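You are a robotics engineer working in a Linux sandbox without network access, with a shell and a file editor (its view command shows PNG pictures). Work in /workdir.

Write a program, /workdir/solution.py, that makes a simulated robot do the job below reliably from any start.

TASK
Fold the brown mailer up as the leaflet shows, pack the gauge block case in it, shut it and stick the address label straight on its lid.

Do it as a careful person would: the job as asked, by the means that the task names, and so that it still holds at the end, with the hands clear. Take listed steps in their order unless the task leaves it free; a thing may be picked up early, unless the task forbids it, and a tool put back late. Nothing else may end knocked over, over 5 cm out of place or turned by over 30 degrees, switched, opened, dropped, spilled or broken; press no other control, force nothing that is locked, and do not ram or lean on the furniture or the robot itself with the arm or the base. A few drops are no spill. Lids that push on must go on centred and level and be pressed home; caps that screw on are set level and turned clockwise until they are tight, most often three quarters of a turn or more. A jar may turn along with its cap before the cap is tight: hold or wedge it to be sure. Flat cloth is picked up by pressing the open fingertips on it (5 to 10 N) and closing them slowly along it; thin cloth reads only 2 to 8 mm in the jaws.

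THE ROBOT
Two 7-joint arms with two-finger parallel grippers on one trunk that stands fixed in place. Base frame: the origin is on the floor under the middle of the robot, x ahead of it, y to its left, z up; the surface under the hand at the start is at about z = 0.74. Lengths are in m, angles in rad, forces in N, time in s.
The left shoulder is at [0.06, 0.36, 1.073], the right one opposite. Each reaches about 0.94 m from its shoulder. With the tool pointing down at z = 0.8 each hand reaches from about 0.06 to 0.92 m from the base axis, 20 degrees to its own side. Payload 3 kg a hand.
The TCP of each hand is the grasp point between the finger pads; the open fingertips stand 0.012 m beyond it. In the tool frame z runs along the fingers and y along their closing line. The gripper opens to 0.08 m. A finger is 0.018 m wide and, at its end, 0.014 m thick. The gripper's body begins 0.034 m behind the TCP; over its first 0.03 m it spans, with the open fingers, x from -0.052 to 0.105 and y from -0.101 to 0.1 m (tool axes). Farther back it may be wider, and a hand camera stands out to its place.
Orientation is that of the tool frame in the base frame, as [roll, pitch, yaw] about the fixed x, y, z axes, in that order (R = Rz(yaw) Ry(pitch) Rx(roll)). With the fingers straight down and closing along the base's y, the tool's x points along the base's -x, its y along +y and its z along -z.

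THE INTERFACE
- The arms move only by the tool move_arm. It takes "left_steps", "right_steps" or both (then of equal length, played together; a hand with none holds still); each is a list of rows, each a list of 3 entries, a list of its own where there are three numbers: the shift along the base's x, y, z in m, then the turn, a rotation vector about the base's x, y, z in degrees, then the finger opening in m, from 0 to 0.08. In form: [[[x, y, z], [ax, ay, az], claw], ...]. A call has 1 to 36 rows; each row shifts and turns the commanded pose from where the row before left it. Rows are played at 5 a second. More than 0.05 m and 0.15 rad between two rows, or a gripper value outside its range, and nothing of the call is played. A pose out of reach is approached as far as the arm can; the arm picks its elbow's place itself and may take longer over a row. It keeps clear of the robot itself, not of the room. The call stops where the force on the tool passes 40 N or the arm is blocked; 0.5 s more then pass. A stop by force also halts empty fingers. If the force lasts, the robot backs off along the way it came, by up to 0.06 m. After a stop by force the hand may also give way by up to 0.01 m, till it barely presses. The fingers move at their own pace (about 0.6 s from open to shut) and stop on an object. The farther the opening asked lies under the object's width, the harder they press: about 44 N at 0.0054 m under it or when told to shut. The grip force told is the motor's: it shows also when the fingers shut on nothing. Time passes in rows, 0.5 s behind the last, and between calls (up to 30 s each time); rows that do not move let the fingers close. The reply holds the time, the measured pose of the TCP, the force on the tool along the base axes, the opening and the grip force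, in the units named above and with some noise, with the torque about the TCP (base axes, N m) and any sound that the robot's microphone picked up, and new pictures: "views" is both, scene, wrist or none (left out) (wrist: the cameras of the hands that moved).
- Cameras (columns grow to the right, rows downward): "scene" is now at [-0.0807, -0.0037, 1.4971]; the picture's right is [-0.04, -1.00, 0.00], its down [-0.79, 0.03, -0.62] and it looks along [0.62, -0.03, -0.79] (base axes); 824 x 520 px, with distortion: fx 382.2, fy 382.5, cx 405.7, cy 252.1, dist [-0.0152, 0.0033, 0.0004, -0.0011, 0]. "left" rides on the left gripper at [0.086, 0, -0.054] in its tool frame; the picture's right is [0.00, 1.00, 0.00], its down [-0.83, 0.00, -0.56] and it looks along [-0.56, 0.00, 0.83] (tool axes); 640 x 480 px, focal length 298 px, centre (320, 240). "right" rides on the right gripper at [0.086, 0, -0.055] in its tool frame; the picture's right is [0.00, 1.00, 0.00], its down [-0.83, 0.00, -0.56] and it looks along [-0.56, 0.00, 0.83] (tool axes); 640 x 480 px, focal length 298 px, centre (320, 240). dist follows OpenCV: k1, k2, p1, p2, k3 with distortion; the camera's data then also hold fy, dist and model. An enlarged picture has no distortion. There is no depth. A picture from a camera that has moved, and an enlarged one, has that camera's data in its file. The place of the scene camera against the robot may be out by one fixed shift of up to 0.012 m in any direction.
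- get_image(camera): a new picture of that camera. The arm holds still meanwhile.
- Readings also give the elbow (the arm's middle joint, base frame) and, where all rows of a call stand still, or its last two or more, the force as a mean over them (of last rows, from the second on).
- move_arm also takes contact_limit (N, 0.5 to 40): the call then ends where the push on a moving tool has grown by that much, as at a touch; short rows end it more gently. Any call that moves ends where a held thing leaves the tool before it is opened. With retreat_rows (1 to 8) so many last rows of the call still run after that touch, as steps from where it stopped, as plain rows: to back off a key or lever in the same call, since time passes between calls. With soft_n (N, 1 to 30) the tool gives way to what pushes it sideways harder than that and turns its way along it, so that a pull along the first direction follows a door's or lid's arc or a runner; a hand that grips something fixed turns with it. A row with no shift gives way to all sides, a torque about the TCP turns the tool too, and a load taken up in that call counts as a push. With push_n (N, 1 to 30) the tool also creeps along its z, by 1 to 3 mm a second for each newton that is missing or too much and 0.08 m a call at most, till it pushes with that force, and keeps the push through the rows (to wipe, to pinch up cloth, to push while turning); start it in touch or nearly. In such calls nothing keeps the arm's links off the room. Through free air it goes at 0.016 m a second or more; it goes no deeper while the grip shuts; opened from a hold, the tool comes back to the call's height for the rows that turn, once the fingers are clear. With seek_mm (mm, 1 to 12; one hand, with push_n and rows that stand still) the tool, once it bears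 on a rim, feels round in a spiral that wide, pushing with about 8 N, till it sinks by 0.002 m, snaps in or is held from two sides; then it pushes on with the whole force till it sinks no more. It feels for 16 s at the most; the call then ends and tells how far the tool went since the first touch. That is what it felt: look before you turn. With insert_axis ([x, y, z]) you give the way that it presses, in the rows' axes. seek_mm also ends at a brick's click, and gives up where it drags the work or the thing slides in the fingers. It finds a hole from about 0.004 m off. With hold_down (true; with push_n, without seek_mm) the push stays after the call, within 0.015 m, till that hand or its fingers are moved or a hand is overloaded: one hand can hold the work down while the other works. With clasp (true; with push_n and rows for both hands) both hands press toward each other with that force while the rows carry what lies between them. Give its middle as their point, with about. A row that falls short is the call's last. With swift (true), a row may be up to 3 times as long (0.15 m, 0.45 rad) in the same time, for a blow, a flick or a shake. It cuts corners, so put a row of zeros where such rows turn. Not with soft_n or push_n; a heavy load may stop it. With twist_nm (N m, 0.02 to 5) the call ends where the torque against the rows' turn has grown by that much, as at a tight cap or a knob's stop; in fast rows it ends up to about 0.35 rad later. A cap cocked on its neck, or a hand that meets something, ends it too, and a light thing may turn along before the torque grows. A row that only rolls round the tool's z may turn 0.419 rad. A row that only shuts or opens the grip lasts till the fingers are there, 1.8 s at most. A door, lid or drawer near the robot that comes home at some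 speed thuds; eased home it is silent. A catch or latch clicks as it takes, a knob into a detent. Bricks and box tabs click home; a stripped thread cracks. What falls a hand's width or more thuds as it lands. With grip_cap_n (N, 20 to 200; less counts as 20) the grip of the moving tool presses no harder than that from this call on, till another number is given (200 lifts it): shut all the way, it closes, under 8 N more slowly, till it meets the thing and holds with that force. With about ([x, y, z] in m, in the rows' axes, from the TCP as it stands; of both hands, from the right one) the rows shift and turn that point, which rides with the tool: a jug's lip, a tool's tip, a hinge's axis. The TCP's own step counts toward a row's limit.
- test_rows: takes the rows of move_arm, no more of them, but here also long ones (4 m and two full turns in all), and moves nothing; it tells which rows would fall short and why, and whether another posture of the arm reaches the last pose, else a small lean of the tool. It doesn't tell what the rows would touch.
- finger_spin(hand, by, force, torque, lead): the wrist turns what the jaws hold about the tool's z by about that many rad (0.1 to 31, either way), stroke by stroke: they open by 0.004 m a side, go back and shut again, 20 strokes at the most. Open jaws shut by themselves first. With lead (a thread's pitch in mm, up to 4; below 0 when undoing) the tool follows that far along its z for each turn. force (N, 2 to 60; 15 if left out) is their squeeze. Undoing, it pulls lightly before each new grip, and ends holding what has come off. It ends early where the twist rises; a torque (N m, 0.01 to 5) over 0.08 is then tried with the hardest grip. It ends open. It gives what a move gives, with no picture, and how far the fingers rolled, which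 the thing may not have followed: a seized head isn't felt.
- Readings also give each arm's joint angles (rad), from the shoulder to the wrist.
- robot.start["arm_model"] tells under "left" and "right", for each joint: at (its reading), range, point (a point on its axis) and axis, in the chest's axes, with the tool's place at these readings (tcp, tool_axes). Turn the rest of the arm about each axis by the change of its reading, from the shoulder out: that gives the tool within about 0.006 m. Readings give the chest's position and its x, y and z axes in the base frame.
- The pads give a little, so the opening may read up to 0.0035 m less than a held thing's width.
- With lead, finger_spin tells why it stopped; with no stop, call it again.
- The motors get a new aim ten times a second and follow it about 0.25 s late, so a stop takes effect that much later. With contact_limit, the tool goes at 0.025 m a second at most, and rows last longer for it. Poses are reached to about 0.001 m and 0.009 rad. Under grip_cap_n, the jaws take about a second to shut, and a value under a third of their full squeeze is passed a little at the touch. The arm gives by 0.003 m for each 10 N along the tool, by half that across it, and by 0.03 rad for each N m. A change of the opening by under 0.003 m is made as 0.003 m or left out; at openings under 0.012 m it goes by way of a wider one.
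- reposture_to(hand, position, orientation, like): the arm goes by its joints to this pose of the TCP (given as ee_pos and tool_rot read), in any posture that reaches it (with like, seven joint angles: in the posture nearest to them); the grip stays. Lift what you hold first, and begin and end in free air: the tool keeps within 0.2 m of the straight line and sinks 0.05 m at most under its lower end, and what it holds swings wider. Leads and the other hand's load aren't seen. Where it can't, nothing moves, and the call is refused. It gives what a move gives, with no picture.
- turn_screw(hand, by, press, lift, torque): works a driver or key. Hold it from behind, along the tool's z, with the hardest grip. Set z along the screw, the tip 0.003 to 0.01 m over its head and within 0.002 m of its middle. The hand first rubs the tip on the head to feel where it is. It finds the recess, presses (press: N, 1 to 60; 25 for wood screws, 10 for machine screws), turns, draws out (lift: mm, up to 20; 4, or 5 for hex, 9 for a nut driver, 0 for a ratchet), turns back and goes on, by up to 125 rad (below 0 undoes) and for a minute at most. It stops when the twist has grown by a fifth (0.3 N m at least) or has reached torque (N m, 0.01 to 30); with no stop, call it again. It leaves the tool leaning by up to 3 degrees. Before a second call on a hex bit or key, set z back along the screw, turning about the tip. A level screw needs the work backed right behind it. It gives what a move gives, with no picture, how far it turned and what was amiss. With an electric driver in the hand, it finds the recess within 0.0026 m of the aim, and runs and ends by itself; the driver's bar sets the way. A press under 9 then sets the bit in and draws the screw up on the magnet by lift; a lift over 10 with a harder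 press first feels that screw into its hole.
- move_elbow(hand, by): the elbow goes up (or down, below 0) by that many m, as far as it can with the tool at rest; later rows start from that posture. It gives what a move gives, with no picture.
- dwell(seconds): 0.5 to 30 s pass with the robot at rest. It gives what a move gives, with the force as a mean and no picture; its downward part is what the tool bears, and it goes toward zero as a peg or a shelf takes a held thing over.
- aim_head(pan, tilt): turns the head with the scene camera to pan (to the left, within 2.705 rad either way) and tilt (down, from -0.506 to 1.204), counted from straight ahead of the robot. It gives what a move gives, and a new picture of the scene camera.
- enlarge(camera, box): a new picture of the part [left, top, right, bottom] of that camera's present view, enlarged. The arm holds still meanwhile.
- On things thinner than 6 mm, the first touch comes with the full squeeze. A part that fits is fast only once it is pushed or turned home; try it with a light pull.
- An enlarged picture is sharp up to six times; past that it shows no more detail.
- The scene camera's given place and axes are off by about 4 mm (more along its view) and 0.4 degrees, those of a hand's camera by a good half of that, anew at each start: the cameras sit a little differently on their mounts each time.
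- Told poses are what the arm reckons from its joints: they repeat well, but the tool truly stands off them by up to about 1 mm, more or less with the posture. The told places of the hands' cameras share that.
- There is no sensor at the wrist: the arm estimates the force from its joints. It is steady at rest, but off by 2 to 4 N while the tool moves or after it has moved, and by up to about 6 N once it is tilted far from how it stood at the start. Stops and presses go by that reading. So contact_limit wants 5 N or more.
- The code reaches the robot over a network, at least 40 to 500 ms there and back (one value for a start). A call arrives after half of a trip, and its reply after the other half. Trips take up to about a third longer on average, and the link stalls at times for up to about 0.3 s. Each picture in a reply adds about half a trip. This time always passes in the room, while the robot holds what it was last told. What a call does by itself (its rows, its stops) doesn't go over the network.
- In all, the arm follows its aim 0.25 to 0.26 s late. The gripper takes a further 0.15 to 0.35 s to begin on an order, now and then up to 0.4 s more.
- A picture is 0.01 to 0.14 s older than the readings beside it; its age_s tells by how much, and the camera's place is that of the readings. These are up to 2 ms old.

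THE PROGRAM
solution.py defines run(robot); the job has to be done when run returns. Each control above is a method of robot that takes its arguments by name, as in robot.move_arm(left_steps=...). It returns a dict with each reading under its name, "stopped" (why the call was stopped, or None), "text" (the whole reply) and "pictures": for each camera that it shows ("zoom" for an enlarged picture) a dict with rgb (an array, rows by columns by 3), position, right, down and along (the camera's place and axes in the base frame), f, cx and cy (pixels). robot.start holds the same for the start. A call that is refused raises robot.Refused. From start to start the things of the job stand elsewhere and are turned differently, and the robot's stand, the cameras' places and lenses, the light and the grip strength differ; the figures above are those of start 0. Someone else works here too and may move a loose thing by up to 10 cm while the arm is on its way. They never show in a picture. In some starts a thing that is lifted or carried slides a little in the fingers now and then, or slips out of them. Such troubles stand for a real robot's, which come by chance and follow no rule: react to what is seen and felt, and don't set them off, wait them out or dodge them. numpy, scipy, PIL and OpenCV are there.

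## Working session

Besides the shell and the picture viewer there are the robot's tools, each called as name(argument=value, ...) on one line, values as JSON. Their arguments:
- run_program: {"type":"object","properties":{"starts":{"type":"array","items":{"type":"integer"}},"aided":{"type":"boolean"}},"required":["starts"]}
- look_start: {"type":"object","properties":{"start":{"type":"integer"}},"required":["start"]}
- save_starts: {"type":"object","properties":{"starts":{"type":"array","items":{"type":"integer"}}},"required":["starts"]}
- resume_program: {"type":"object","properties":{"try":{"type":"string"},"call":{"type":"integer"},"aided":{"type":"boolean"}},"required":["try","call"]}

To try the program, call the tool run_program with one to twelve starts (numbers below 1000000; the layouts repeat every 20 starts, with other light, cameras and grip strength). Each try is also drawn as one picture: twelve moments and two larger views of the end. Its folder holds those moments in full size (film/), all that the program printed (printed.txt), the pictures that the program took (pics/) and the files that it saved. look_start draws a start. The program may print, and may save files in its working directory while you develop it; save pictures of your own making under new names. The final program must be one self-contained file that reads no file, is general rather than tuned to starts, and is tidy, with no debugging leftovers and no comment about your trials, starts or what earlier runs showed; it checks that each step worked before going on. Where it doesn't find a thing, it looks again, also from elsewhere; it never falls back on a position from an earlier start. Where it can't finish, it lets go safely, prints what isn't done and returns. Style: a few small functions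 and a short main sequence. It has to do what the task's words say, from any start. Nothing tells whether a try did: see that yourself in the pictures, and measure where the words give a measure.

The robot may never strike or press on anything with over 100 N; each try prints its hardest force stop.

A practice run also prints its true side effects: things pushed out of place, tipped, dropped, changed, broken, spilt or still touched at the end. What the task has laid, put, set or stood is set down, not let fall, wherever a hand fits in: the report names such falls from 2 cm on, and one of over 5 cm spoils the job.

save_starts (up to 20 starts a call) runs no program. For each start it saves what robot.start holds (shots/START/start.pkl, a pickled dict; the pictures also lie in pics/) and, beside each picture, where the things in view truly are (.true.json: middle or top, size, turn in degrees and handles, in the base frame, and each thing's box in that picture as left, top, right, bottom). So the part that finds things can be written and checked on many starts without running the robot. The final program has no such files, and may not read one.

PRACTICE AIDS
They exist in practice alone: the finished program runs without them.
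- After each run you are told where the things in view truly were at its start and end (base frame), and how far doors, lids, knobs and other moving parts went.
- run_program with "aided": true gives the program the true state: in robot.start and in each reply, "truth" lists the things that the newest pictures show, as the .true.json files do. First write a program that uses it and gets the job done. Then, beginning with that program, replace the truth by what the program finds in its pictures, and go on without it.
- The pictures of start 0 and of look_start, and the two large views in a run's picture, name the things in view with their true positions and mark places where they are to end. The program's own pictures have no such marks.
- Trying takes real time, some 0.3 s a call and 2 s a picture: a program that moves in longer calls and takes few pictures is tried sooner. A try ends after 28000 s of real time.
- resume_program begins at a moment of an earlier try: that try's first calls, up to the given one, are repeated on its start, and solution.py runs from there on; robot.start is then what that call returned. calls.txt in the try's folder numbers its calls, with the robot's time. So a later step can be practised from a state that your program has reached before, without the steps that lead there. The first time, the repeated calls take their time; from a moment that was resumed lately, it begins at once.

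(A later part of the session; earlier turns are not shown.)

```bash
cd /workdir; cat src/20_arms.py src/30_eyes.py
```

```text
# ---------------------------------------------------------------- moving

class Link:
    """The robot, its latest readings and its two hands."""

    def __init__(self, robot):
        self.robot, self.state, self.clicks = robot, robot.start, 0
        self.mover = None
        self.hands = {side: Hand(self, side) for side in HANDS}

    def call(self, control, **arguments):
        try:
            self.state = {**self.state, **getattr(self.robot, control)(**arguments)}
        except self.robot.Refused as refusal:
            raise OutOfReach(f"{control} was refused: {refusal}") from None
        self.clicks += sum(line.count("click") for line in self.state["text"].splitlines() if "heard" in line)
        return self.state

    def wait(self, seconds):
        self.call("dwell", seconds=seconds)

    def play(self, paths, step=40, yielding=False, **options):
        """Moves the hands together through their poses, by at most step mm a row.

        With yielding, card that gives way between the fingers does not end the move.
        """
        plans = {hand: hand.plan(poses, step) for hand, poses in paths.items()}
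        done, length, self.mover = 0, max(map(len, plans.values())), next(iter(plans))
        while done < length:
            rows = {f"{hand.name}_steps": [hand.row(plan[min(k, len(plan) - 1)]) for k in range(done, length)[:36]]
                    for hand, plan in plans.items()}
            try:
                reply = self.call("move_arm", **rows, **options)
                for line in reply["text"].splitlines():
                    if "out of reach" in line:
                        raise OutOfReach(line)
                if reply["stopped"]:
                    raise Trouble(reply["stopped"])
                done += 36
            except Trouble as trouble:
                plans = {hand: plans.get(hand, [hand.aim]) for hand in self.hands.values()}
                self.wait(0.5)
                for hand in plans:
                    hand.aim = hand.measured().opened(hand.aim.opening)
                if not (yielding and "left the tool" in str(trouble)):
                    raise
                done += max(int(re.search(r"row (\d+)", str(trouble))[1]) - 1, 1)


class Hand:
    """One arm. Its poses are given in the frame that it was last prepared for."""

    def __init__(self, link, side):
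        self.link, self.side, self.name = link, side, HANDS[side]
        self.model = link.robot.start["arm_model"][self.name]
        self.frame, self.aim = Frame(), self.measured()

    def reading(self, name):
        return np.array(self.link.state[f"{self.name}_{name}"])

    def measured(self):
        return Pose(to_mm(self.reading("ee_pos")), Rotation.from_euler("xyz", self.reading("tool_rot")),
                    1000 * float(self.reading("gripper_width")))

    def force(self):
        return self.frame.R.inv().apply(self.reading("contact_force"))

    @property
    def here(self):
        return Pose(self.frame.local(self.aim.p), self.frame.R.inv() * self.aim.R)

    def plan(self, poses, step):
        """The way through these poses in the base frame, one pose a row."""
        plan = [self.aim]
        for pose in poses:
            opening = min(plan[-1].opening if pose.opening is None else pose.opening, 80)
            plan += between(plan[-1], self.frame.pose(pose.opened(opening)), step, 0.12)
        return plan[1:]

    def row(self, pose):
        last, self.aim = self.aim, pose
        return [((pose.p - last.p) / 1000).tolist(), (pose.R * last.R.inv()).as_rotvec(degrees=True).tolist(),
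                float(pose.opening) / 1000]

    def go(self, *poses, step=40, **options):
        self.link.play({self: poses}, step, **options)

    def jaws(self, opening, rows=2, **options):
        self.go(*[self.here.opened(opening)] * rows, **options)

    def chain(self, angles):
        """For each set of joint angles: TCP and elbow (m, base frame), tool axes and Jacobian."""
        matrix, shift = np.tile(np.eye(3), (len(angles), 1, 1)), np.tile(self.link.state["chest position"], (len(angles), 1))
        joints, axes = [], []
        for angle, point, axis in zip((angles - self.model["at"]).T, self.model["point"], self.model["axis"]):
            joints.append(matrix @ point + shift)
            axes.append(matrix @ axis)
            cross, angle = np.cross(np.eye(3), axis), angle[:, None, None]
            matrix = matrix @ (np.eye(3) + np.sin(angle) * cross + (1 - np.cos(angle)) * (cross @ cross))
            shift = joints[-1] - matrix @ point
        tcp, joints, axes = matrix @ self.model["tcp"] + shift, np.stack(joints, 1), np.stack(axes, 1)
        jacobian = np.concatenate([np.cross(axes, tcp[:, None] - joints), axes], 2).transpose(0, 2, 1)
        return tcp, joints[:, 3], matrix @ np.transpose(self.model["tool_axes"]), jacobian

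    def steer(self, angles, turns, origins, pose, damping=1e-5):
        """One step toward the pose in each frame, as the arm would take it, and how easy it is there (1 is ample)."""
        tcp, elbow, axes, jacobian = self.chain(angles)
        shift, wanted = (turns @ pose.p + origins) / 1000 + TABLE_TOP - tcp, turns @ pose.R.as_matrix()
        miss = np.c_[shift, np.cross(axes, wanted, axis=1).sum(2) / 2]
        inverse = np.linalg.inv(jacobian @ jacobian.transpose(0, 2, 1) + damping * np.eye(6))
        change = (jacobian.transpose(0, 2, 1) @ (inverse @ miss[..., None]))[..., 0]
        low, high = np.transpose(self.model["range"])
        ease = np.min([np.minimum(angles - low, high - angles).min(1) / 0.3, np.trace(inverse, axis1=1, axis2=2) ** -0.5 / 0.06,
                       (-self.side * elbow[:, 1] - 0.2) / 0.15, (elbow[:, 2] - 1.0) / 0.1, (2.95 - angles[:, 3]) / 0.3,
                       2 - np.linalg.norm(shift, axis=1) / 0.01 - np.linalg.norm(wanted - axes, axis=(1, 2)) / 0.08], axis=0)
        return angles + change / np.maximum(1, np.abs(change).max(1, keepdims=True) / 0.3), ease

    def postures(self, places, path, fineness=2):
        """For the path at each place: the joint angles from which it is followed most easily, and that ease."""
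        seeds = np.array([[-0.2 - 1.2 * out, 0.3 + 1.2 * out, 0.4 + 1.2 * out, 2.4, wrist, 1, spin]
                          for out in sweep(0, 1, 0.125) for spin in (-2.8, -1.5, 0, 1.4)
                          for wrist in (-1.5 * out, -2.6, 2.5)[:3 if len(places) == 1 else 1]])
        spots, angles = np.repeat(places, len(seeds), 0), np.tile(seeds, (len(places), 1))
        frames = Rotation.from_rotvec(np.outer(np.radians(spots[:, 2]), UP)).as_matrix(), spots * [1, 1, 0]
        for damping in [1e-3] * 15 + [1e-5] * 5:
            angles, ease = self.steer(angles, *frames, path[0], damping)
        first = angles
        for start, end in zip(path, path[1:]):
            for pose in between(start, end, 50 / fineness, 0.2 / fineness):
                angles, now = self.steer(self.steer(angles, *frames, pose)[0], *frames, pose)
                ease = np.minimum(ease, now)
        merit = np.minimum(ease, 1.2) - 0.01 * np.abs(first - self.reading("joint angles")).sum(1)
        best = merit.reshape(len(places), -1).argmax(1) + len(seeds) * np.arange(len(places))
        return first[best], ease[best]

    def prepare(self, frame, path, out=0):
        """Brings the hand high over the path's start (and out to its side), ready to follow the path."""
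        self.rise()
        self.frame = frame
        hover = path[0].raised(HOVER).moved(x=self.side * out)
        angles, _ = self.postures([frame.place], [hover, path[0].raised(HOVER), *path])
        self.jaws(path[0].opening, 1)
        goal = frame.pose(hover)
        self.link.call("reposture_to", hand=self.name, position=(goal.p / 1000 + TABLE_TOP).tolist(),
                       orientation=goal.R.as_euler("xyz").tolist(), like=angles[0].tolist())
        self.aim = self.measured().opened(path[0].opening)

    def park(self, x=400, y=None):
        """Goes up and out to the hand's own side, the camera looking back inward."""
        outward = -90 * self.side
        self.prepare(Frame(), [Pose(np.array([x, -420 * self.side if y is None else y, 300]), tool(outward, outward, 20), 80)])

    def rise(self):
        if self.aim.p[2] < HOVER - 5:
            self.go(self.here.raised(HOVER), step=30)

    def descend(self, pose):
        self.go(pose.raised(self.here.p[2]), pose)

    def reach(self, pose):
        """Comes down and then in along the fingers."""
        self.descend(pose.backed(60))
        self.go(pose, step=15)

    def press(self, pose, force, drag=(0, 0)):
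        """Holds down what the fingertips just touch in this pose, pulling it sideways with drag (N)."""
        self.descend(pose.moved(z=4))
        self.go(pose.moved(z=2), step=1)
        free = self.force()
        self.go(pose.moved(z=-3), step=1)
        for _ in range(4):
            excess = self.force() - free - [-drag[0], -drag[1], force]
            if abs(excess[2]) < 2:
                return
            self.go(self.here.moved(*np.clip(0.28 * excess, -4, 4)), step=1)
        if excess[2] < -force / 2:
            raise Trouble("there is nothing under the fingers")

    def feel_table(self, pose):
        """By how much the table lies above the fingertips in this pose; -2 beyond its edge."""
        self.descend(pose.moved(z=5))
        self.go(pose.moved(z=3), step=1)
        free = self.force()
        self.go(pose.moved(z=-3), step=0.7)
        return self.measured().p[2] - pose.p[2] if (self.force() - free)[2] > 3 else -2

    def pinch(self, pose, sink):
        """Takes an upright piece of card and leans on it a little."""
        self.reach(pose)
        self.jaws(0)
        if not 0.5 < self.measured().opening < 8:
            raise Trouble("the card is not between the fingers")
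        self.go(self.here.moved(z=-sink), step=1)

    def let_go(self, sink):
        self.go(self.here.moved(z=sink))
        self.jaws(30)
        self.go(self.here.backed(60), step=15)


# ---------------------------------------------------------------- seeing

def sample(image, pixels, outside=0.0):
    """The image's values at these places, interpolated."""
    flat = (pixels.reshape(-1, 2) - 0.5).astype(np.float32)
    rows = np.resize(flat, (-(-len(flat) // 1000), 1000, 2))
    values = cv2.remap(image, rows, None, cv2.INTER_LINEAR, borderValue=outside)
    return values.reshape(-1)[:len(flat)].reshape(pixels.shape[:-1])


def ramp(value, low, high):
    return np.clip((value - low) / (high - low), 0, 1)


class View:
    """A picture, the camera that took it and what its colours look like."""

    def __init__(self, camera, picture, errors):
        self.camera, self.picture, self.errors = camera, picture, errors
        self.eye = to_mm(picture["position"])
        self.axes = np.array([picture["right"], picture["down"], picture["along"]])
        colour = np.log(cv2.GaussianBlur(picture["rgb"].astype(np.float32), (0, 0), 0.8) + 8)
        grey = (np.ptp(colour, axis=2) < 0.25) & (colour[..., 1] > np.percentile(colour[..., 1], 30))
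        red, green, blue = np.moveaxis(colour - np.median(colour[grey], axis=0), 2, 0)
        self.light, self.warm = green, red - blue
        self.card = ramp(self.warm, 0.2, 0.35) * ramp(red - green, 0.5, 0.4)
        self.maroon = ramp(red - green, 0.35, 0.5) * ramp(green - blue, -0.05, 0.05)
        self.yellow = ramp(green - blue, 0.1, 0.2) * ramp(green, -0.3, -0.1)
        self.dark, self.white = ramp(green, -0.5, -0.8), ramp(green, -0.4, -0.1) * ramp(self.warm, 0.25, 0.15)
        self.pale = blue - 0.5 * red
        slope = np.hypot(*np.gradient(green))
        self.edges = cv2.GaussianBlur(ramp(slope, 0.02, 0.08), (0, 0), 1.2)
        self.hidden = np.zeros(green.shape, np.float32)

    def project(self, points, error=None):
        """Pixels of these points; error is the camera's shift and turn on its mount."""
        error = self.errors[self.camera] if error is None else error
        axes = Rotation.from_rotvec(np.radians(error[3:])).as_matrix() @ self.axes
        rays = (points - self.eye) @ axes.T - error[:3]
        flat = rays[..., :2] / np.maximum(rays[..., 2:], 5)
        k1, k2 = self.picture.get("dist", (0, 0))[:2]
        radius = np.minimum((flat ** 2).sum(-1, keepdims=True), 4)
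        return flat * (1 + k1 * radius + k2 * radius ** 2) * self.picture["f"] + [self.picture["cx"], self.picture["cy"]]

    def cover(self, outlines):
        """Mask of the convex hulls of these sets of pixels."""
        mask = np.zeros(self.hidden.shape, np.float32)
        for pixels in outlines:
            corners = np.round((np.clip(pixels.reshape(-1, 2), -1e5, 1e5) - 0.5) * 8).astype(np.int32)
            cv2.fillConvexPoly(mask, cv2.convexHull(corners), 1.0, shift=3)
        return mask

    def contour(self, slabs):
        """Places on the silhouette of projected slabs: corner, next corner, face, pixel, outward normal."""
        corners = np.concatenate(slabs)
        starts = np.cumsum([0] + [len(s) for s in slabs])
        follower = np.concatenate([np.roll(np.arange(a, b), -1) for a, b in zip(starts, starts[1:])])
        edges = np.stack([corners[follower] - corners] * 2, 2)
        counts = np.minimum(np.linalg.norm(edges[:, 0, 0], axis=1) / 5, 40).astype(int)
        index = np.repeat(np.arange(len(corners)), counts)
        share = np.concatenate([(np.arange(n) + 1) / (n + 1) for n in counts])
        pixels = corners[index][:, :, None] + share[:, None, None, None] * edges[index]
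        normals = edges[index][..., ::-1] * [[1, -1], [-1, 1]]
        normals /= np.linalg.norm(normals, axis=-1, keepdims=True) + 1e-9
        outermost = ((pixels - pixels[:, ::-1]) * normals).sum(-1) >= 0
        bare = sample(self.cover(slabs), pixels + 2.5 * normals, 1.0) < 0.2
        at, face, side = np.nonzero(outermost & bare & (sample(self.hidden, pixels, 1.0) == 0))
        return index[at], follower[index[at]], face, pixels[at, face, side], normals[at, face, side]

    def edge_offsets(self, pixels, normals, reach, contrast):
        """How far out along each normal the contrast rises most; nan where there is no edge."""
        steps = np.arange(-reach - 1, reach + 1.1, 0.5)
        profile = sample(contrast, pixels[:, None] + steps[:, None] * normals[:, None], np.nan)
        rise = np.nan_to_num(profile[:, 4:] - profile[:, :-4])
        steps = steps[2:-2]
        best = np.argmax((rise * np.exp(-0.7 * (steps / reach) ** 2))[:, 1:-1], axis=1) + 1
        before, peak, after = (rise[np.arange(len(best)), best + k] for k in (-1, 0, 1))
        between = np.clip(0.25 * (after - before) / np.maximum(2 * peak - before - after, 1e-6), -0.5, 0.5)
        return np.where(peak > 0.06, steps[best] + between, np.nan)


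def match(views, predict, guess, spread, reaches=(8, 4, 2.5), contrast=lambda view: view.pale):
    """Adjusts guess until the silhouettes predict(guess), one per view, lie on the edges seen.

    Returns the result and the share of the silhouette that then lies on an edge.
    """
    values = guess = np.array(guess, float)
    for reach in reaches:
        seen = []
        for view, slabs in zip(views, predict(values)):
            first, second, face, pixels, normals = view.contour(slabs)
            offsets = view.edge_offsets(pixels, normals, reach, contrast(view))
            seen.append((first, second, face, pixels + offsets[:, None] * normals))

        def distances(values):
            parts = []
            for slabs, (first, second, face, pixels) in zip(predict(values), seen):
                corners = np.concatenate(slabs)
                edge, away = corners[second, face] - corners[first, face], pixels - corners[first, face]
                parts.append((edge[:, 0] * away[:, 1] - edge[:, 1] * away[:, 0]) / np.linalg.norm(edge, axis=1))
            return np.concatenate(parts)

        def misfit(step):
            off = np.nan_to_num(distances(guess + step * spread)) / (reach / 4)
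            return np.r_[0.5 * np.sign(off) * np.sqrt(np.log1p(off ** 2)), step]

        values = guess + least_squares(misfit, (values - guess) / spread, method="lm", diff_step=1e-4,
                                       xtol=1e-4, ftol=1e-4).x * spread
    close = np.abs(distances(values)) < 1.5
    return values, close.sum() / (len(close) + 10)


def search(views, marks, places, yaws):
    """The place and yaw at which the marks, (colour, points of the thing), best meet their colours."""
    best = (-1, None)
    for yaw in yaws:
        score = 0
        for colour, points in marks:
            spots = turn("z", yaw).apply(points) + np.c_[places, np.zeros(len(places))][:, None]
            for view in views:
                score += sample(getattr(view, colour), view.project(spots)).mean(1) / len(marks) / len(views)
        if score.max() > best[0]:
            best = score.max(), np.r_[places[score.argmax()], yaw]
    return best[1], best[0]
```

```bash
cd /workdir; cat src/32_fit.py src/35_room.py src/40_fold.py
```

```text
def placed(views, slabs, place):
    slabs = list(map(Frame(*place).point, slabs))
    return [np.split(view.project(np.concatenate(slabs)), np.cumsum([len(s) for s in slabs])[:-1]) for view in views]


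def agreement(views, place, folds):
    """How well a mailer at this place, with these folds, accounts for the card and the cut edges seen (mm)."""
    frame = Frame(*place)
    matrices, shifts = map(np.array, zip(*panel_poses(folds).values()))
    matrices, shifts = frame.R.as_matrix() @ matrices, frame.point(shifts)
    spots = (matrices[EDGE_PANELS] @ EDGE_SPOTS[..., None])[..., 0] + shifts[EDGE_PANELS]
    total = 0
    for view, outlines in zip(views, placed(views, mailer_shape(folds).values(), place)):
        eyes, flat = (view.eye - shifts)[:, None] @ matrices, (spots - shifts[:, None]) @ matrices
        share = (flat[..., 2] - CARD / 2) / (flat[..., 2] - eyes[..., 2])
        cells = np.int32((flat + share[..., None] * (eyes - flat))[..., :2].clip(-255, 255) + 256.5)
        screened = (BLANK_MAP[cells[..., 0], cells[..., 1]] == np.arange(len(PANELS))[:, None] + 1) & (share > 0.008)
        pixels = view.project(spots[~screened.any(0)])
        edges = ((sample(view.edges, pixels) - 0.3) * (1 - sample(view.hidden, pixels, 1.0))).sum()
        area = np.vdot(view.cover(outlines), (2 * view.card - 1) * (1 - view.hidden))
        total += 5 * edges + area * (np.linalg.norm(view.eye - frame.origin) / view.picture["f"]) ** 2 / 8
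    return total

def climb(score, values, steps, rounds=4):
    """Pattern search for the best score, with steps that halve from round to round."""
    values, steps = np.array(values, float), np.diag(np.array(steps, float))
    best = score(values)
    for _ in range(rounds):
        for step in [*steps] * 2:
            for way in (step, -step):
                while (better := score(values + way)) > best:
                    values, best = values + way, better
        steps /= 2
    return values, best


def card_marks(folds):
    spots = [(0.6 * s[:, 1] + 0.4 * s[:, 1].mean(0))[::max(1, len(s) // 4)] for s in mailer_shape(folds).values()]
    return [("card", np.concatenate(spots))]


def fit_place(views, place, folds):
    """The mailer's place, sought round this one."""
    found, _ = search(views, card_marks(folds), place[:2] + grid(*[sweep(-130, 130, 10)] * 2), place[2] + sweep(-42, 42, 6))
    return max((climb(lambda p: agreement(views, p, folds), start, [8, 8, 4], 3) for start in (place, found)), key=lambda fit: fit[1])


def outline_match(view, slabs):
    """By how much there is more card just inside the outline of these slabs than just outside (1 at best)."""
    cover = view.cover(map(view.project, slabs))
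    inner, outer = (cv2.morphologyEx(cover, how, np.ones((41, 41))) for how in (cv2.MORPH_ERODE, cv2.MORPH_DILATE))
    return np.subtract(*[np.average(view.card, weights=band * (1 - view.hidden) + 1e-9) for band in (cover - inner, outer - cover)])


def fit_mailer(views, place, folds, expected):
    """The mailer's place and folds after a step that should have brought about the expected folds.

    Also gives the share of its silhouette that lies on edges seen.
    """
    fits = []
    for share in (1, 0.6, 0) if expected else (1,):
        trial = {**folds, **{name: folds[name] + share * (angle - folds[name]) for name, angle in expected.items()}}
        spot, score = fit_place(views, place, trial)
        for name in expected:
            angles = sweep(-30 if "ear" in name else 0, 24 if name == "floor" else 120, 6)
            score, trial[name] = max((agreement(views, spot, {**trial, name: a}) - abs(a - trial[name]) / 2, a) for a in angles)
        fits.append((score, spot, trial))
    _, place, folds = max(fits, key=lambda fit: fit[0])
    names = [name for name in folds if name in expected or name in ("front", "back") or folds[name] > 15 and "rim" not in name]
    if 5 < folds["back"] < 40 and "floor" not in names:
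        names.append("floor")
    guess = np.r_[place, [folds[name] for name in names]]

    def unpack(values):
        return values[:3], {**folds, **dict(zip(names, values[3:]))}

    def predict(values):
        place, folds = unpack(values)
        return placed(views, mailer_shape(folds).values(), place)

    values, _ = climb(lambda v: agreement(views, *unpack(v)) - 2 * np.abs(v - guess)[3:].sum(), guess, [2, 2, 1] + [4] * len(names), 3)
    values, share = match(views, predict, values, [3, 3, 1.5] + [1] * len(names), (5, 3))
    return *unpack(values), share


class Room:
    """The table's front edge and how high things stand on it."""

    CELL, CORNER, SIZE = 5, np.array([0, -750]), (200, 280)

    def __init__(self, scene, known):
        """The heights leave out the known slabs."""
        self.edge, self.slant = self.front_edge(scene)
        things = (scene.light < -0.85) | (scene.card + scene.maroon > 0.6)
        things &= cv2.dilate(scene.cover(map(scene.project, known)), np.ones((9, 9))) == 0
        things = cv2.morphologyEx(np.float32(things), cv2.MORPH_OPEN, np.ones((2, 2)))
        things = cv2.morphologyEx(things, cv2.MORPH_CLOSE, np.ones((int(scene.picture["f"] / 9),) * 2))
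        cells = grid(*map(np.arange, self.SIZE)) * self.CELL + self.CORNER
        standing, heights = self.behind_edge(cells) > 25, np.zeros(len(cells))
        for z in range(0, 260, 10):
            standing &= sample(things, scene.project(np.c_[cells, np.full(len(cells), z)])) > 0.5
            heights += 10 * standing
        self.heights = heights.reshape(self.SIZE)

    @staticmethod
    def front_edge(scene):
        """The farthest straight line at which the light steps up: its x at y = 0, and its change with y."""
        xs, ys, slants = np.arange(150.0, 520, 2), sweep(-500, 200, 8), sweep(-0.15, 0.15, 0.01)
        spots = grid(xs, slants, ys)
        light = sample(scene.light, scene.project(np.c_[spots[:, 0] + spots[:, 1] * spots[:, 2], spots[:, 2], 0 * spots[:, 0]]))
        light = light.reshape(len(xs), len(slants), len(ys))
        rise = np.percentile(light[4:] - light[:-4], 40, axis=2)
        lines = np.flatnonzero(rise.max(1) > 0.06)
        if not len(lines):
            raise Trouble("the table's edge is not to be seen")
        rise[:max(lines[-1] - 5, 0)] = 0
        row, column = np.unravel_index(rise.argmax(), rise.shape)
        return xs[row + 2], slants[column]

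    def behind_edge(self, points):
        return points[..., 0] - self.edge - self.slant * points[..., 1]

    def clearance(self, slabs):
        """A function telling how far points, placed by rows of (x, y, yaw), stay from the things and these slabs."""
        heights = np.float32(self.heights)
        for points in slabs:
            points = points.reshape(-1, 3)
            corners = np.int32(np.round((points[:, 1::-1] - self.CORNER[::-1]) / self.CELL))
            heights = np.maximum(heights, cv2.fillConvexPoly(0 * heights, cv2.convexHull(corners), points[:, 2].max()))
        levels = np.array([cv2.distanceTransform(np.uint8(heights <= z), cv2.DIST_L2, 3).clip(0, 20) -
                           cv2.distanceTransform(np.uint8(heights > z), cv2.DIST_L2, 3) for z in range(0, 280, 10)])

        def measure(points, places):
            places = np.array(places, float)[..., None, :]
            spots = (points[:, 0] + 1j * points[:, 1]) * np.exp(1j * np.radians(places[..., 2]))
            row, column = (np.int32(np.round((part + places[..., k] - self.CORNER[k]) / self.CELL)).clip(0, self.SIZE[k] - 1)
                           for k, part in enumerate((spots.real, spots.imag)))
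            return self.CELL * levels[np.int32((points[:, 2] - 5) // 10).clip(0, len(levels) - 1), row, column].min(-1)

        return measure


def underside(parts):
    """A thinned-out cloud of the lowest points of these convex parts."""
    parts = [part.reshape(-1, 3) for part in parts]
    points = np.concatenate([(share * part[:, None] + (1 - share) * part).reshape(-1, 3)
                             for part in parts for share in (0, 0.17, 0.33, 0.5)])
    points = points[np.argsort(points[:, 2])]
    return points[np.unique(np.round(points[:, :2] / 9), axis=0, return_index=True)[1]]


def hand_parts(poses):
    return [pose.R.apply(hull) + pose.p for pose in poses for hull in hand_hulls(pose.opening or 0)]


# ---------------------------------------------------------------- hand poses on the mailer

def holding(x, y, R, opening, z=CARD):
    """The lowest edge of the fingertips on this spot."""
    return tip_at((x, y, z), R, opening, (-FINGER_WIDTH / 2 * np.sign(np.round(R.as_matrix()[2, 0], 2)), 0))


def on_flap(side):
    return holding(side * 160, 0, tool(mirror(side, 0), mirror(side, 0), 27), 60)


def arc(hinge, radius, angle):
    """Distance from the mailer's middle and height of a spot on a panel hinged to the floor."""
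    return hinge + radius * np.cos(np.radians(angle)), CARD / 2 + radius * np.sin(np.radians(angle))


def at_front(distance, z, x):
    """The shut fingers' face toward the front wall."""
    return tip_at((x, -distance, z), tool(180), 0, (0, FINGER_THICKNESS))


def at_side(side, distance, z):
    """The inner of the open fingers with its face toward a side wall."""
    return tip_at((side * distance, -24, z), tool(270), 48, (0, side * (FINGER_THICKNESS + 24)))


def on_front(side, angle):
    """The open fingers astride the front wall, the hand leaning out to its side."""
    stand = turn("x", 90 - angle)
    return Pose(stand.apply([side * 52, 0, 36]) + [0, -52.5, CARD / 2], stand * tool(mirror(side, 0), mirror(side, 0), 28), 30)


def rocked(pose, angle):
    """A pose on the mailer when that is rocked back by this angle."""
    hinge = np.array([0, 52.5, CARD / 2])
    return Pose(hinge + turn("x", -angle).apply(pose.p - hinge), turn("x", -angle) * pose.R, pose.opening)


def under_lid(angle):
    """The fingers' sides under the far edge of the lid, which rises with the back wall."""
    y, z = arc(52.5, 194.5, angle)
    pose = tip_at((10, y + 1, z), tool(90, 90, np.interp(angle, [30, 90], [0, 35])), 60, (-9.5, 0))
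    return pose.backed(-np.interp(angle, [12, 20, 60, 98], [30, 30, 22, 18]))


def behind_back(angle, radius):
    y, z = arc(52.5, radius, angle)
    normal = turn("x", angle).apply(-UP)
    spot = np.array([np.interp(radius, [40, 170], [-15, 10]), y, z]) + CARD / 2 * normal
    return against(spot, normal, tool(90, 90, 35), 60).moved(z=-np.interp(angle, [110, 130, 156], [0, 1, 5]))


def outside_flap(side, hinge, end, angle, radius, z):
    """A spot on the outer face of an ear or wing that swings in from the front (end -1) or back, and its normal."""
    cos, sin = heading(angle)[:2]
    normal = np.array([side * sin, end * cos, 0])
    return np.array([side * (hinge[0] + radius * cos), end * (hinge[1] - radius * sin), z]) + CARD / 2 * normal, normal


def at_ear(side, end, angle):
    """A finger on the outer face of an ear of the front (end -1) or back wall."""
    if end < 0:
        R = tool(mirror(side, 280), mirror(side, np.interp(angle, [-45, 30], [290, 340])), 20)
        return against(*outside_flap(side, (85, 52.5), end, angle, 37, 14), R)
    camera = mirror(side, np.interp(angle, [-30, 0, 45, 90, 130], [355, 330, 300, 285, 270]))
    return against(*outside_flap(side, (85, 52.5), end, angle, 34, 26), tool(camera, camera, 28), 80, side, 10)


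def over_liner(side, angle):
    """The inner finger on the liner of an upright side wall, which has rolled in by this angle."""
    cos, sin = heading(angle)[:2]
    normal, rim = np.array([side * cos, 0, sin]), heading(min(angle, 90))
    radius = np.interp(angle, [15, 30, 60, 90, 115], [35, 34, 31, 35, 36])
    spot = np.array([side * (88 - 6.7 * rim[1] - radius * sin), -24, 50.7 + 6.7 * rim[0] + radius * cos])
    return against(spot + CARD / 2 * normal, normal, tool(270), 48, side)


def astride_side(side, z, opening, twist=0):
    return Pose(np.array([side * 85.3, -24, z]), tool(270 - side * twist), opening)


def at_wing(side, angle):
    camera = mirror(side, np.interp(angle, [30, 150], [360, 335]))
    return against(*outside_flap(side, (77, 53.5), 1, angle, 33, 116), tool(camera, camera, 35), 0, 0, 12)


def on_tuck(side, y):
    return Pose(np.array([side * 10, y, 174.0]), tool(mirror(side, 0), mirror(side, 0), 28), 35)


def outside_lid(lid, radius, tuck=None):
    """A spot on the outer face of the lid, or of its tuck flap, and its normal."""
    spot, swing = np.array([0, 52.5, 50.2]), turn("x", lid)
    if tuck is not None:
        spot, swing = spot + swing.apply([0, 0, 101.7]), turn("x", lid + tuck)
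    return spot + swing.apply([0, CARD / 2, radius]), swing.apply([0, 1, 0])


def over_tuck(angle):
    """The fingertips pressing on the tuck flap's edge, so that it keels over."""
    spot, normal = outside_lid(4 * min(angle / 20, 1), 43.5, angle)
    pose = tip_at(spot - CARD / 2 * normal + [10, 0, 0], tool(270, 270, np.interp(angle, [50, 128], [0, 42])))
    return pose.backed(np.interp(angle, [0, 70], [0.5, 1.4]) - np.interp(angle, [0, 15, 50, 90], [4, 6, 4, 1.5]))


def behind_lid(angle, gap=0):
    spot, normal = outside_lid(angle, np.interp(angle, [0, 40], [60, 50]))
    return tip_at(spot + gap * normal, tool(90, 90, np.interp(angle, [0, 45], [36, 14])), 50, (-9, 0))


def before_tuck(lid, angle, gap=0):
    spot, normal = outside_lid(lid, 34, angle)
    return tip_at(spot + gap * normal, tool(270, 270, 28), 40, (np.interp(lid + angle, [108, 128], [9, -9]), 0))
```

```bash
cd /workdir; cat src/45_job.py src/50_steps.py
```

```text
# ---------------------------------------------------------------- keeping track of things

ANYWHERE = grid(sweep(220, 900, 12), sweep(-500, 450, 12))
Thing = namedtuple("Thing", "name slabs marks contrast")
GAUGE_CASE = Thing("gauge block case", [CASE], [
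    ("maroon", grid([-58, -46, 46, 58], [-17, 0, 17], [24])),
    ("yellow", grid([-26, -13, 0, 13, 26], [-9, 9], [24]))], lambda view: view.light)
WAITING_LABEL = Thing("address label", [LABEL], [
    ("white", grid([-25, 25], [-33, -16, 0, 16, 33], [FEEDER_TOP])),
    ("dark", np.r_[grid([-48, -38, 38, 48], [0, 20, 40], [FEEDER_TOP]), grid([-40, 0, 40], [48, 68, 88], [FEEDER_TOP])])],
    lambda view: -view.light)


def find(thing, views, places=ANYWHERE, yaws=np.arange(-180, 180, 7.5), slack=1):
    """Where the thing stands; its colours are sought in the first view, its edges in all."""
    place, _ = search(views[:1], thing.marks, places, yaws)
    place, score = search(views[:1], thing.marks, place[:2] + grid(*[sweep(-15, 15, 3)] * 2), place[2] + sweep(-8, 8, 2))
    place, share = match(views, partial(placed, views, thing.slabs), place, [10, 10, 8], (8 * slack, 6, 3), thing.contrast)
    if score < 0.7 or share < 0.3 / slack:
        raise Trouble(f"the {thing.name} is not to be seen")
    return Frame(*place)


class Job:
    """What is known of the table, the mailer, the case and the label."""

    def __init__(self, robot):
        self.link = Link(robot)
        self.hands = self.link.hands
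        self.errors = {camera: np.zeros(6) for camera in ("scene", *HANDS.values())}
        self.folds = dict.fromkeys(PANELS, 0.0)
        self.box = self.case = self.label = self.room = self.scene = None
        self.shunned, self.doubted = [], np.inf

    def shape(self):
        return mailer_shape(self.folds)

    def mailer(self):
        return Thing("mailer", list(self.shape().values()), card_marks(self.folds), lambda view: view.pale)

    def prepare(self, paths, out=0):
        make_room(self, list(paths.items()))
        for hand in set(self.hands.values()) - set(paths):
            hand.park()
        for hand, path in paths.items():
            hand.prepare(self.box, path, out)
        hand, path = next(iter(paths.items()))
        self.approach(hand, path[0])

    def approach(self, hand, pose):
        """Brings the hand near this pose and makes sure that the mailer still stands where it stood."""
        hand.descend(pose.raised(min(pose.p[2] + 40, HOVER)))
        self.confirm(self.view(hand.name))

    def confirm(self, view):
        looked_again = np.abs(self.box.place - self.doubted).max() < 3
        if not looked_again and outline_match(view, map(self.box.point, self.shape().values())) < 0.6:
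            self.doubted = self.box.place
            raise Trouble("the mailer seems to have been moved")

    def view(self, camera):
        view = View(camera, self.link.call("get_image", camera=camera)["pictures"][camera], self.errors)
        for hand in self.hands.values():
            if hand.name == camera:
                view.hidden = cv2.dilate(view.cover(map(view.project, hand_parts([hand.measured()])[:2])), np.ones((15, 15)))
        return view

    def zoom(self, centre, radius):
        """The scene camera's enlarged picture of a ball round this centre."""
        size = np.array(self.scene.light.shape[::-1])
        half = size / size[1] * min(self.scene.picture["f"] * radius / np.linalg.norm(centre - self.scene.eye), size[1] / 2)
        middle = np.clip(self.scene.project(centre), half, size - half)
        reply = self.link.call("enlarge", camera="scene", box=np.r_[middle - half, middle + half].astype(int).tolist())
        return View("scene", reply["pictures"]["zoom"], self.errors)

    def stand_back(self):
        for hand in self.hands.values():
            hand.park()

    def views(self):
        x, y, _ = self.box.point([0, 30, 0])
        self.link.play({hand: [hand.here.raised(HOVER)] for hand in self.hands.values()}, 30)
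        for hand in self.hands.values():
            hand.park(max(x, 400), y - 200 * hand.side)
        return [self.zoom(self.box.point([0, 40, 50]), 220), *map(self.view, HANDS.values())]

    def survey(self):
        """Finds everything, and measures on the flat blank how the cameras truly sit."""
        self.stand_back()
        self.link.call("aim_head", pan=0, tilt=0.88)
        self.scene = self.view("scene")
        self.box = find(self.mailer(), [self.scene])
        middle = self.box.point([0, 50, 0])
        views = [self.zoom(middle, 220)]
        for side, hand in self.hands.items():
            for camera in (180, -90 * side, -10 * side):
                hand.prepare(Frame(), [Pose(middle + 90 * heading(camera) + 320 * UP, tool(camera), 80)])
                views.append(self.view(hand.name))
            hand.park()
        self.calibrate(views)
        self.case, self.label = self.locate(GAUGE_CASE), self.locate(WAITING_LABEL)
        self.room = Room(self.scene, [*map(self.box.point, self.mailer().slabs), *self.loose()])

    def calibrate(self, views):
        slabs, cameras = self.mailer().slabs, list(self.errors)

        def predict(values):
            errors = dict(zip(cameras, values[3:].reshape(-1, 6)))
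            return [[view.project(Frame(*values[:3]).point(s), errors[view.camera]) for s in slabs] for view in views]

        guess = np.r_[self.box.place, np.zeros(18)]
        spread = np.r_[20, 20, 5, np.repeat([8, 0.4, 2, 0.25, 2, 0.25], 3)]
        values, share = match(views, predict, guess, spread, (24, 12, 6, 3))
        if share < 0.7:
            raise Trouble("the pictures of the blank do not agree")
        self.box = Frame(*values[:3])
        self.errors.update(zip(cameras, values[3:].reshape(-1, 6)))

    def locate(self, thing):
        """Finds a small thing in the scene camera's whole view, then in an enlarged one."""
        self.scene = self.view("scene")
        rough, _ = search([self.scene], thing.marks, ANYWHERE, np.arange(-180, 180, 10))
        close = self.zoom(np.r_[rough[:2], thing.slabs[0][0, 1, 2]], 170)
        return find(thing, [close], rough[:2] + grid(*[sweep(-24, 24, 6)] * 2), rough[2] + sweep(-20, 20, 5))

    def loose(self):
        return [self.case.point(CASE), self.label.point(FEEDER), self.label.point(LABEL * [1.4, 1.3, 1])]

    def look(self, expected={}):
        """Measures the mailer's place and folds; seeks it all over the table if it is not where it was."""
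        for _ in range(4):
            place, folds, share = fit_mailer(self.views(), self.box.place, self.folds, expected)
            if share > 0.55 and np.linalg.norm(place - self.box.place) < 50:
                self.box, self.folds = Frame(*place), folds
                return
            if share < 0.55:
                self.stand_back()
                swing = 180 if self.folds["front"] < 15 else 60
                place, _ = search([self.view("scene")], card_marks(self.folds), ANYWHERE, self.box.yaw + sweep(-swing, swing, 7.5))
            self.box = Frame(*place)
        raise Trouble("the mailer is not to be seen in the shape it should have")


# ---------------------------------------------------------------- folding

SETTING_TIME = 6


def raise_front(job):
    """The left hand lifts the front wall by friction on its edge while the right one holds the blank."""
    holder, hand = job.hands[RIGHT], job.hands[LEFT]
    hold, start = holding(45, 56, tool(0, 0, 27), 80), at_front(106, 0, -24)
    lift = [at_front(*np.add(arc(52.5, np.interp(a, [25, 45, 90], [44, 45, 46]), a), (0, 0.45)), -24) for a in sweep(4, 92, 4)]
    job.prepare({holder: [hold], hand: [start, *lift]}, out=40)
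    holder.press(hold, 25, (0, -8))
    table = hand.feel_table(start)
    hand.go(at_front(106, table + 1.3, -24), at_front(101, table + 1.3, -24), at_front(96.5, table + 2, -24), step=1)
    hand.go(*lift)
    hand.go(*lift[-3:-10:-2], at_front(95, 36, -24), at_front(100, 60, -24), step=8)


def crease_front(job, top=156):
    holder, hand = job.hands[RIGHT], job.hands[LEFT]
    hold = holding(55, 88, tool(0, 0, 27), 80)
    push = [at_front(*arc(52.5, 38, a), -30) for a in sweep(job.folds["front"], top, 4)]
    start = push[0].moved(y=-16)
    job.prepare({holder: [hold], hand: [start, *push]}, out=40)
    holder.press(hold, 20, (0, -3))
    hand.descend(start)
    hand.go(*push, step=10)
    job.link.wait(SETTING_TIME)
    hand.go(*[at_front(*arc(52.5, 38, a), -30) for a in sweep(top - 4, 72, 8)], at_front(70, 80, -30), step=10)


def crack_back(job):
    """Tips the floor up against the held back wall, so that wall and lid stay off the table."""
    holder, hand = job.hands[RIGHT], job.hands[LEFT]
    hold, grip = holding(62, 74, tool(90, 60, 14), 0), on_front(LEFT, job.folds["front"])
    first, tipped = rocked(grip, job.folds["floor"]), partial(rocked, grip.moved(z=-1).opened(0))
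    job.prepare({hand: [first.backed(60), first, tipped(0), tipped(42)], holder: [hold]}, out=40)
    hand.pinch(first, 1)
    hand.go(tipped(0), step=4)
    holder.press(hold, 22)
    hand.go(*map(tipped, sweep(2, 42, 2)))
    job.link.wait(4)
    hand.go(*map(tipped, sweep(39, 24, 3)))
    holder.go(hold.moved(18, 26, 45), hold.moved(48, 96, 125), step=20)
    hand.go(*map(tipped, sweep(21, 0, 3)))
    hand.let_go(1.5)


def crease_back(job, top=154):
    holder, hand = job.hands[LEFT], job.hands[RIGHT]
    lift = [under_lid(a) for a in sweep(job.folds["back"] - 6, 98, 3)]
    slide = [behind_back(100, r) for r in sweep(172, 38, 8)]
    push = [behind_back(a, 38) for a in sweep(103, top, 3)]
    job.prepare({holder: [on_flap(LEFT)], hand: [lift[0].moved(y=4), *lift, *slide, *push]})
    holder.press(on_flap(LEFT), 20)
    hand.descend(lift[0].moved(y=4))
    hand.go(*lift, *slide, *push)
    job.link.wait(SETTING_TIME)
    hand.go(*[behind_back(a, 38) for a in sweep(top - 4, 75, 5)])
    hand.go(hand.here._replace(p=np.array([-15, 120, 55])), hand.here._replace(p=np.array([0, 150, 230])), step=15)


def overbend(hand, pose_at, start, top, rest):
    """Folds a flap well past square, lets the crease set and eases off."""
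    hand.reach(pose_at(start))
    hand.go(*map(pose_at, sweep(start, top, 6)[1:]))
    hand.link.wait(SETTING_TIME)
    hand.go(*map(pose_at, sweep(top - 8, rest, 8)))


def fold_ear(job, side, end):
    holder, hand, pose_at = job.hands[-side], job.hands[side], partial(at_ear, side, end)
    start, top = -32 if end > 0 else -48, 154
    job.prepare({holder: [on_flap(-side)], hand: [pose_at(start).backed(60), *map(pose_at, sweep(start, top, 6))]})
    holder.press(on_flap(-side), 20)
    overbend(hand, pose_at, start, top, 80)
    hand.go(hand.here.moved(z=70), step=20)


def roll_side(job, side):
    """Curls the liner, raises the side wall round the ears, rolls the liner over them and seats its tabs."""
    holder, hand, at = job.hands[-side], job.hands[side], partial(at_side, side)
    grip = on_front(-side, job.folds["front"])
    curl = [at(*np.add(arc(141, 49, a), (0, 0.45))) for a in sweep(4, 72, 4)]
    uncurl = [at(*arc(141, np.interp(a, [24, 68], [60, 50]), a)) for a in sweep(64, 24, 8)]
    lift = [at(*np.add(arc(88, np.interp(a, [18, 40], [101, 97]), a), (1, -17))) for a in (*sweep(20, 40, 2), *sweep(44, 60, 4))]
    stand = [at(*arc(88, np.interp(a, [54, 110], [83, 76]), a)) for a in sweep(58, 110, 4)]
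    begun = job.folds[f"{hand.name} liner"] > 55
    if begun:
        stand = [at(*arc(88, np.interp(a, [70, 115], [63, 59]), a)) for a in sweep(30, 115, 4)]
    roll = [over_liner(side, a) for a in sweep(90 if begun else 60, 115, 5)]
    close = [astride_side(side, np.interp(w, [24, 48], [36, roll[-1].p[2]]), w).moved(x=side * (4.7 - w / 2))
             for w in sweep(44, 24, 4) for _ in range(3)]
    job.prepare({holder: [grip.backed(60), grip], hand: [at(200, 0), *stand, *roll, *close]}, out=40)
    holder.pinch(grip, 2)
    if begun:
        hand.descend(stand[0])
    else:
        table = hand.feel_table(at(200, 0))
        hand.go(at(200, table + 1.3), at(195, table + 1.3), at(190.5, table + 1.9), step=1)
        hand.go(*curl, *uncurl, at(198, 14))
        hand.go(at(188, 14), *lift[:11], step=4)
        hand.go(*lift[11:])
    hand.go(*stand, *roll)
    hand.go(*close, yielding=True)
    seat_tabs(hand)
    holder.let_go(1.5)


def seat_tabs(hand):
    """Squeezes the rolled wall and presses its rim down with the palm until both tabs click into the floor."""
    at, go, link = partial(astride_side, hand.side), partial(hand.go, yielding=True), hand.link
    link.clicks = 0
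    go(at(24, 24), *[at(24, 16)] * 3, *[at(24, 10)] * 3, step=3)
    go(at(10, 10), step=1)
    for _ in range(4):
        if link.clicks >= 2:
            break
        go(*[at(10, 0)] * 5, grip_cap_n=20)
        go(*[at(10, 0, twist) for twist in (2, 4, 2, 0, -2, 0)])
        go(at(9.6, 0, 1), at(9.4, 13, 1), at(9.2, 13, 0.5), at(9, 13), at(9.5, 13), at(10, 13))
    go(at(24, 13), step=3, grip_cap_n=200)
    go(*[at(24, 20 if link.clicks >= 2 else 60)] * 3)
    go(hand.here.raised(90), step=15)


def fold_wing(job, side, top=162):
    holder, hand = job.hands[-side], job.hands[side]
    grip = on_tuck(-side, job.shape()["tuck"][..., 1].mean())
    path = [at_wing(side, a) for a in sweep(-24, top, 12)]
    job.prepare({holder: [grip.backed(60), grip], hand: [path[0].backed(60), *path]}, out=70)
    holder.pinch(grip, 2.5)
    overbend(hand, partial(at_wing, side), -24, top, 78)
    hand.go(hand.here.backed(60), hand.here.backed(60).moved(side * 100, 0, 100), step=20)
    holder.let_go(1.5)
    holder.go(holder.here.moved(-side * 100, 0, 30))


def fold_tuck(job, top=108):
    hand = job.hands[RIGHT]
    path = [over_tuck(a) for a in (*sweep(0, 39, 3), *sweep(43, top, 4))]
    job.prepare({hand: [path[0].backed(60), *path]})
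    hand.reach(path[0].backed(8))
    hand.go(path[0], step=2)
    hand.go(*path)
    job.link.wait(SETTING_TIME)
    hand.go(*map(over_tuck, sweep(top - 8, 64, 8)))


def shut_lid(job, bend=110):
    """The left hand swings the lid down while the right one keeps the tuck flap behind the front wall."""
    hand, guide, rest = job.hands[LEFT], job.hands[RIGHT], job.folds["tuck"] + 3
    angles = sweep(4.5, 75, 1.5)
    swing = [behind_lid(a) for a in angles]
    tucking = [before_tuck(a - 2, np.interp(a, [68, 75], [bend, 105])) for a in angles]
    home = [behind_lid(a) for a in sweep(76, 97, 1)]
    job.prepare({hand: [behind_lid(0, 5).backed(60), *swing, *home], guide: [before_tuck(2, rest, 5).backed(60), *tucking]})
    hand.reach(behind_lid(0, 5))
    guide.reach(before_tuck(2, rest, 5))
    job.link.play({hand: [behind_lid(3)], guide: [before_tuck(2, a) for a in sweep(rest, bend, 4)]})
    job.link.play({hand: swing, guide: tucking})
    guide.go(guide.here.moved(0, -30, 20), step=10)
    hand.go(*home)
    job.link.wait(SETTING_TIME)
    hand.go(*map(behind_lid, sweep(95, 70, 3)))
    guide.go(guide.here.moved(0, -40, 40))
```

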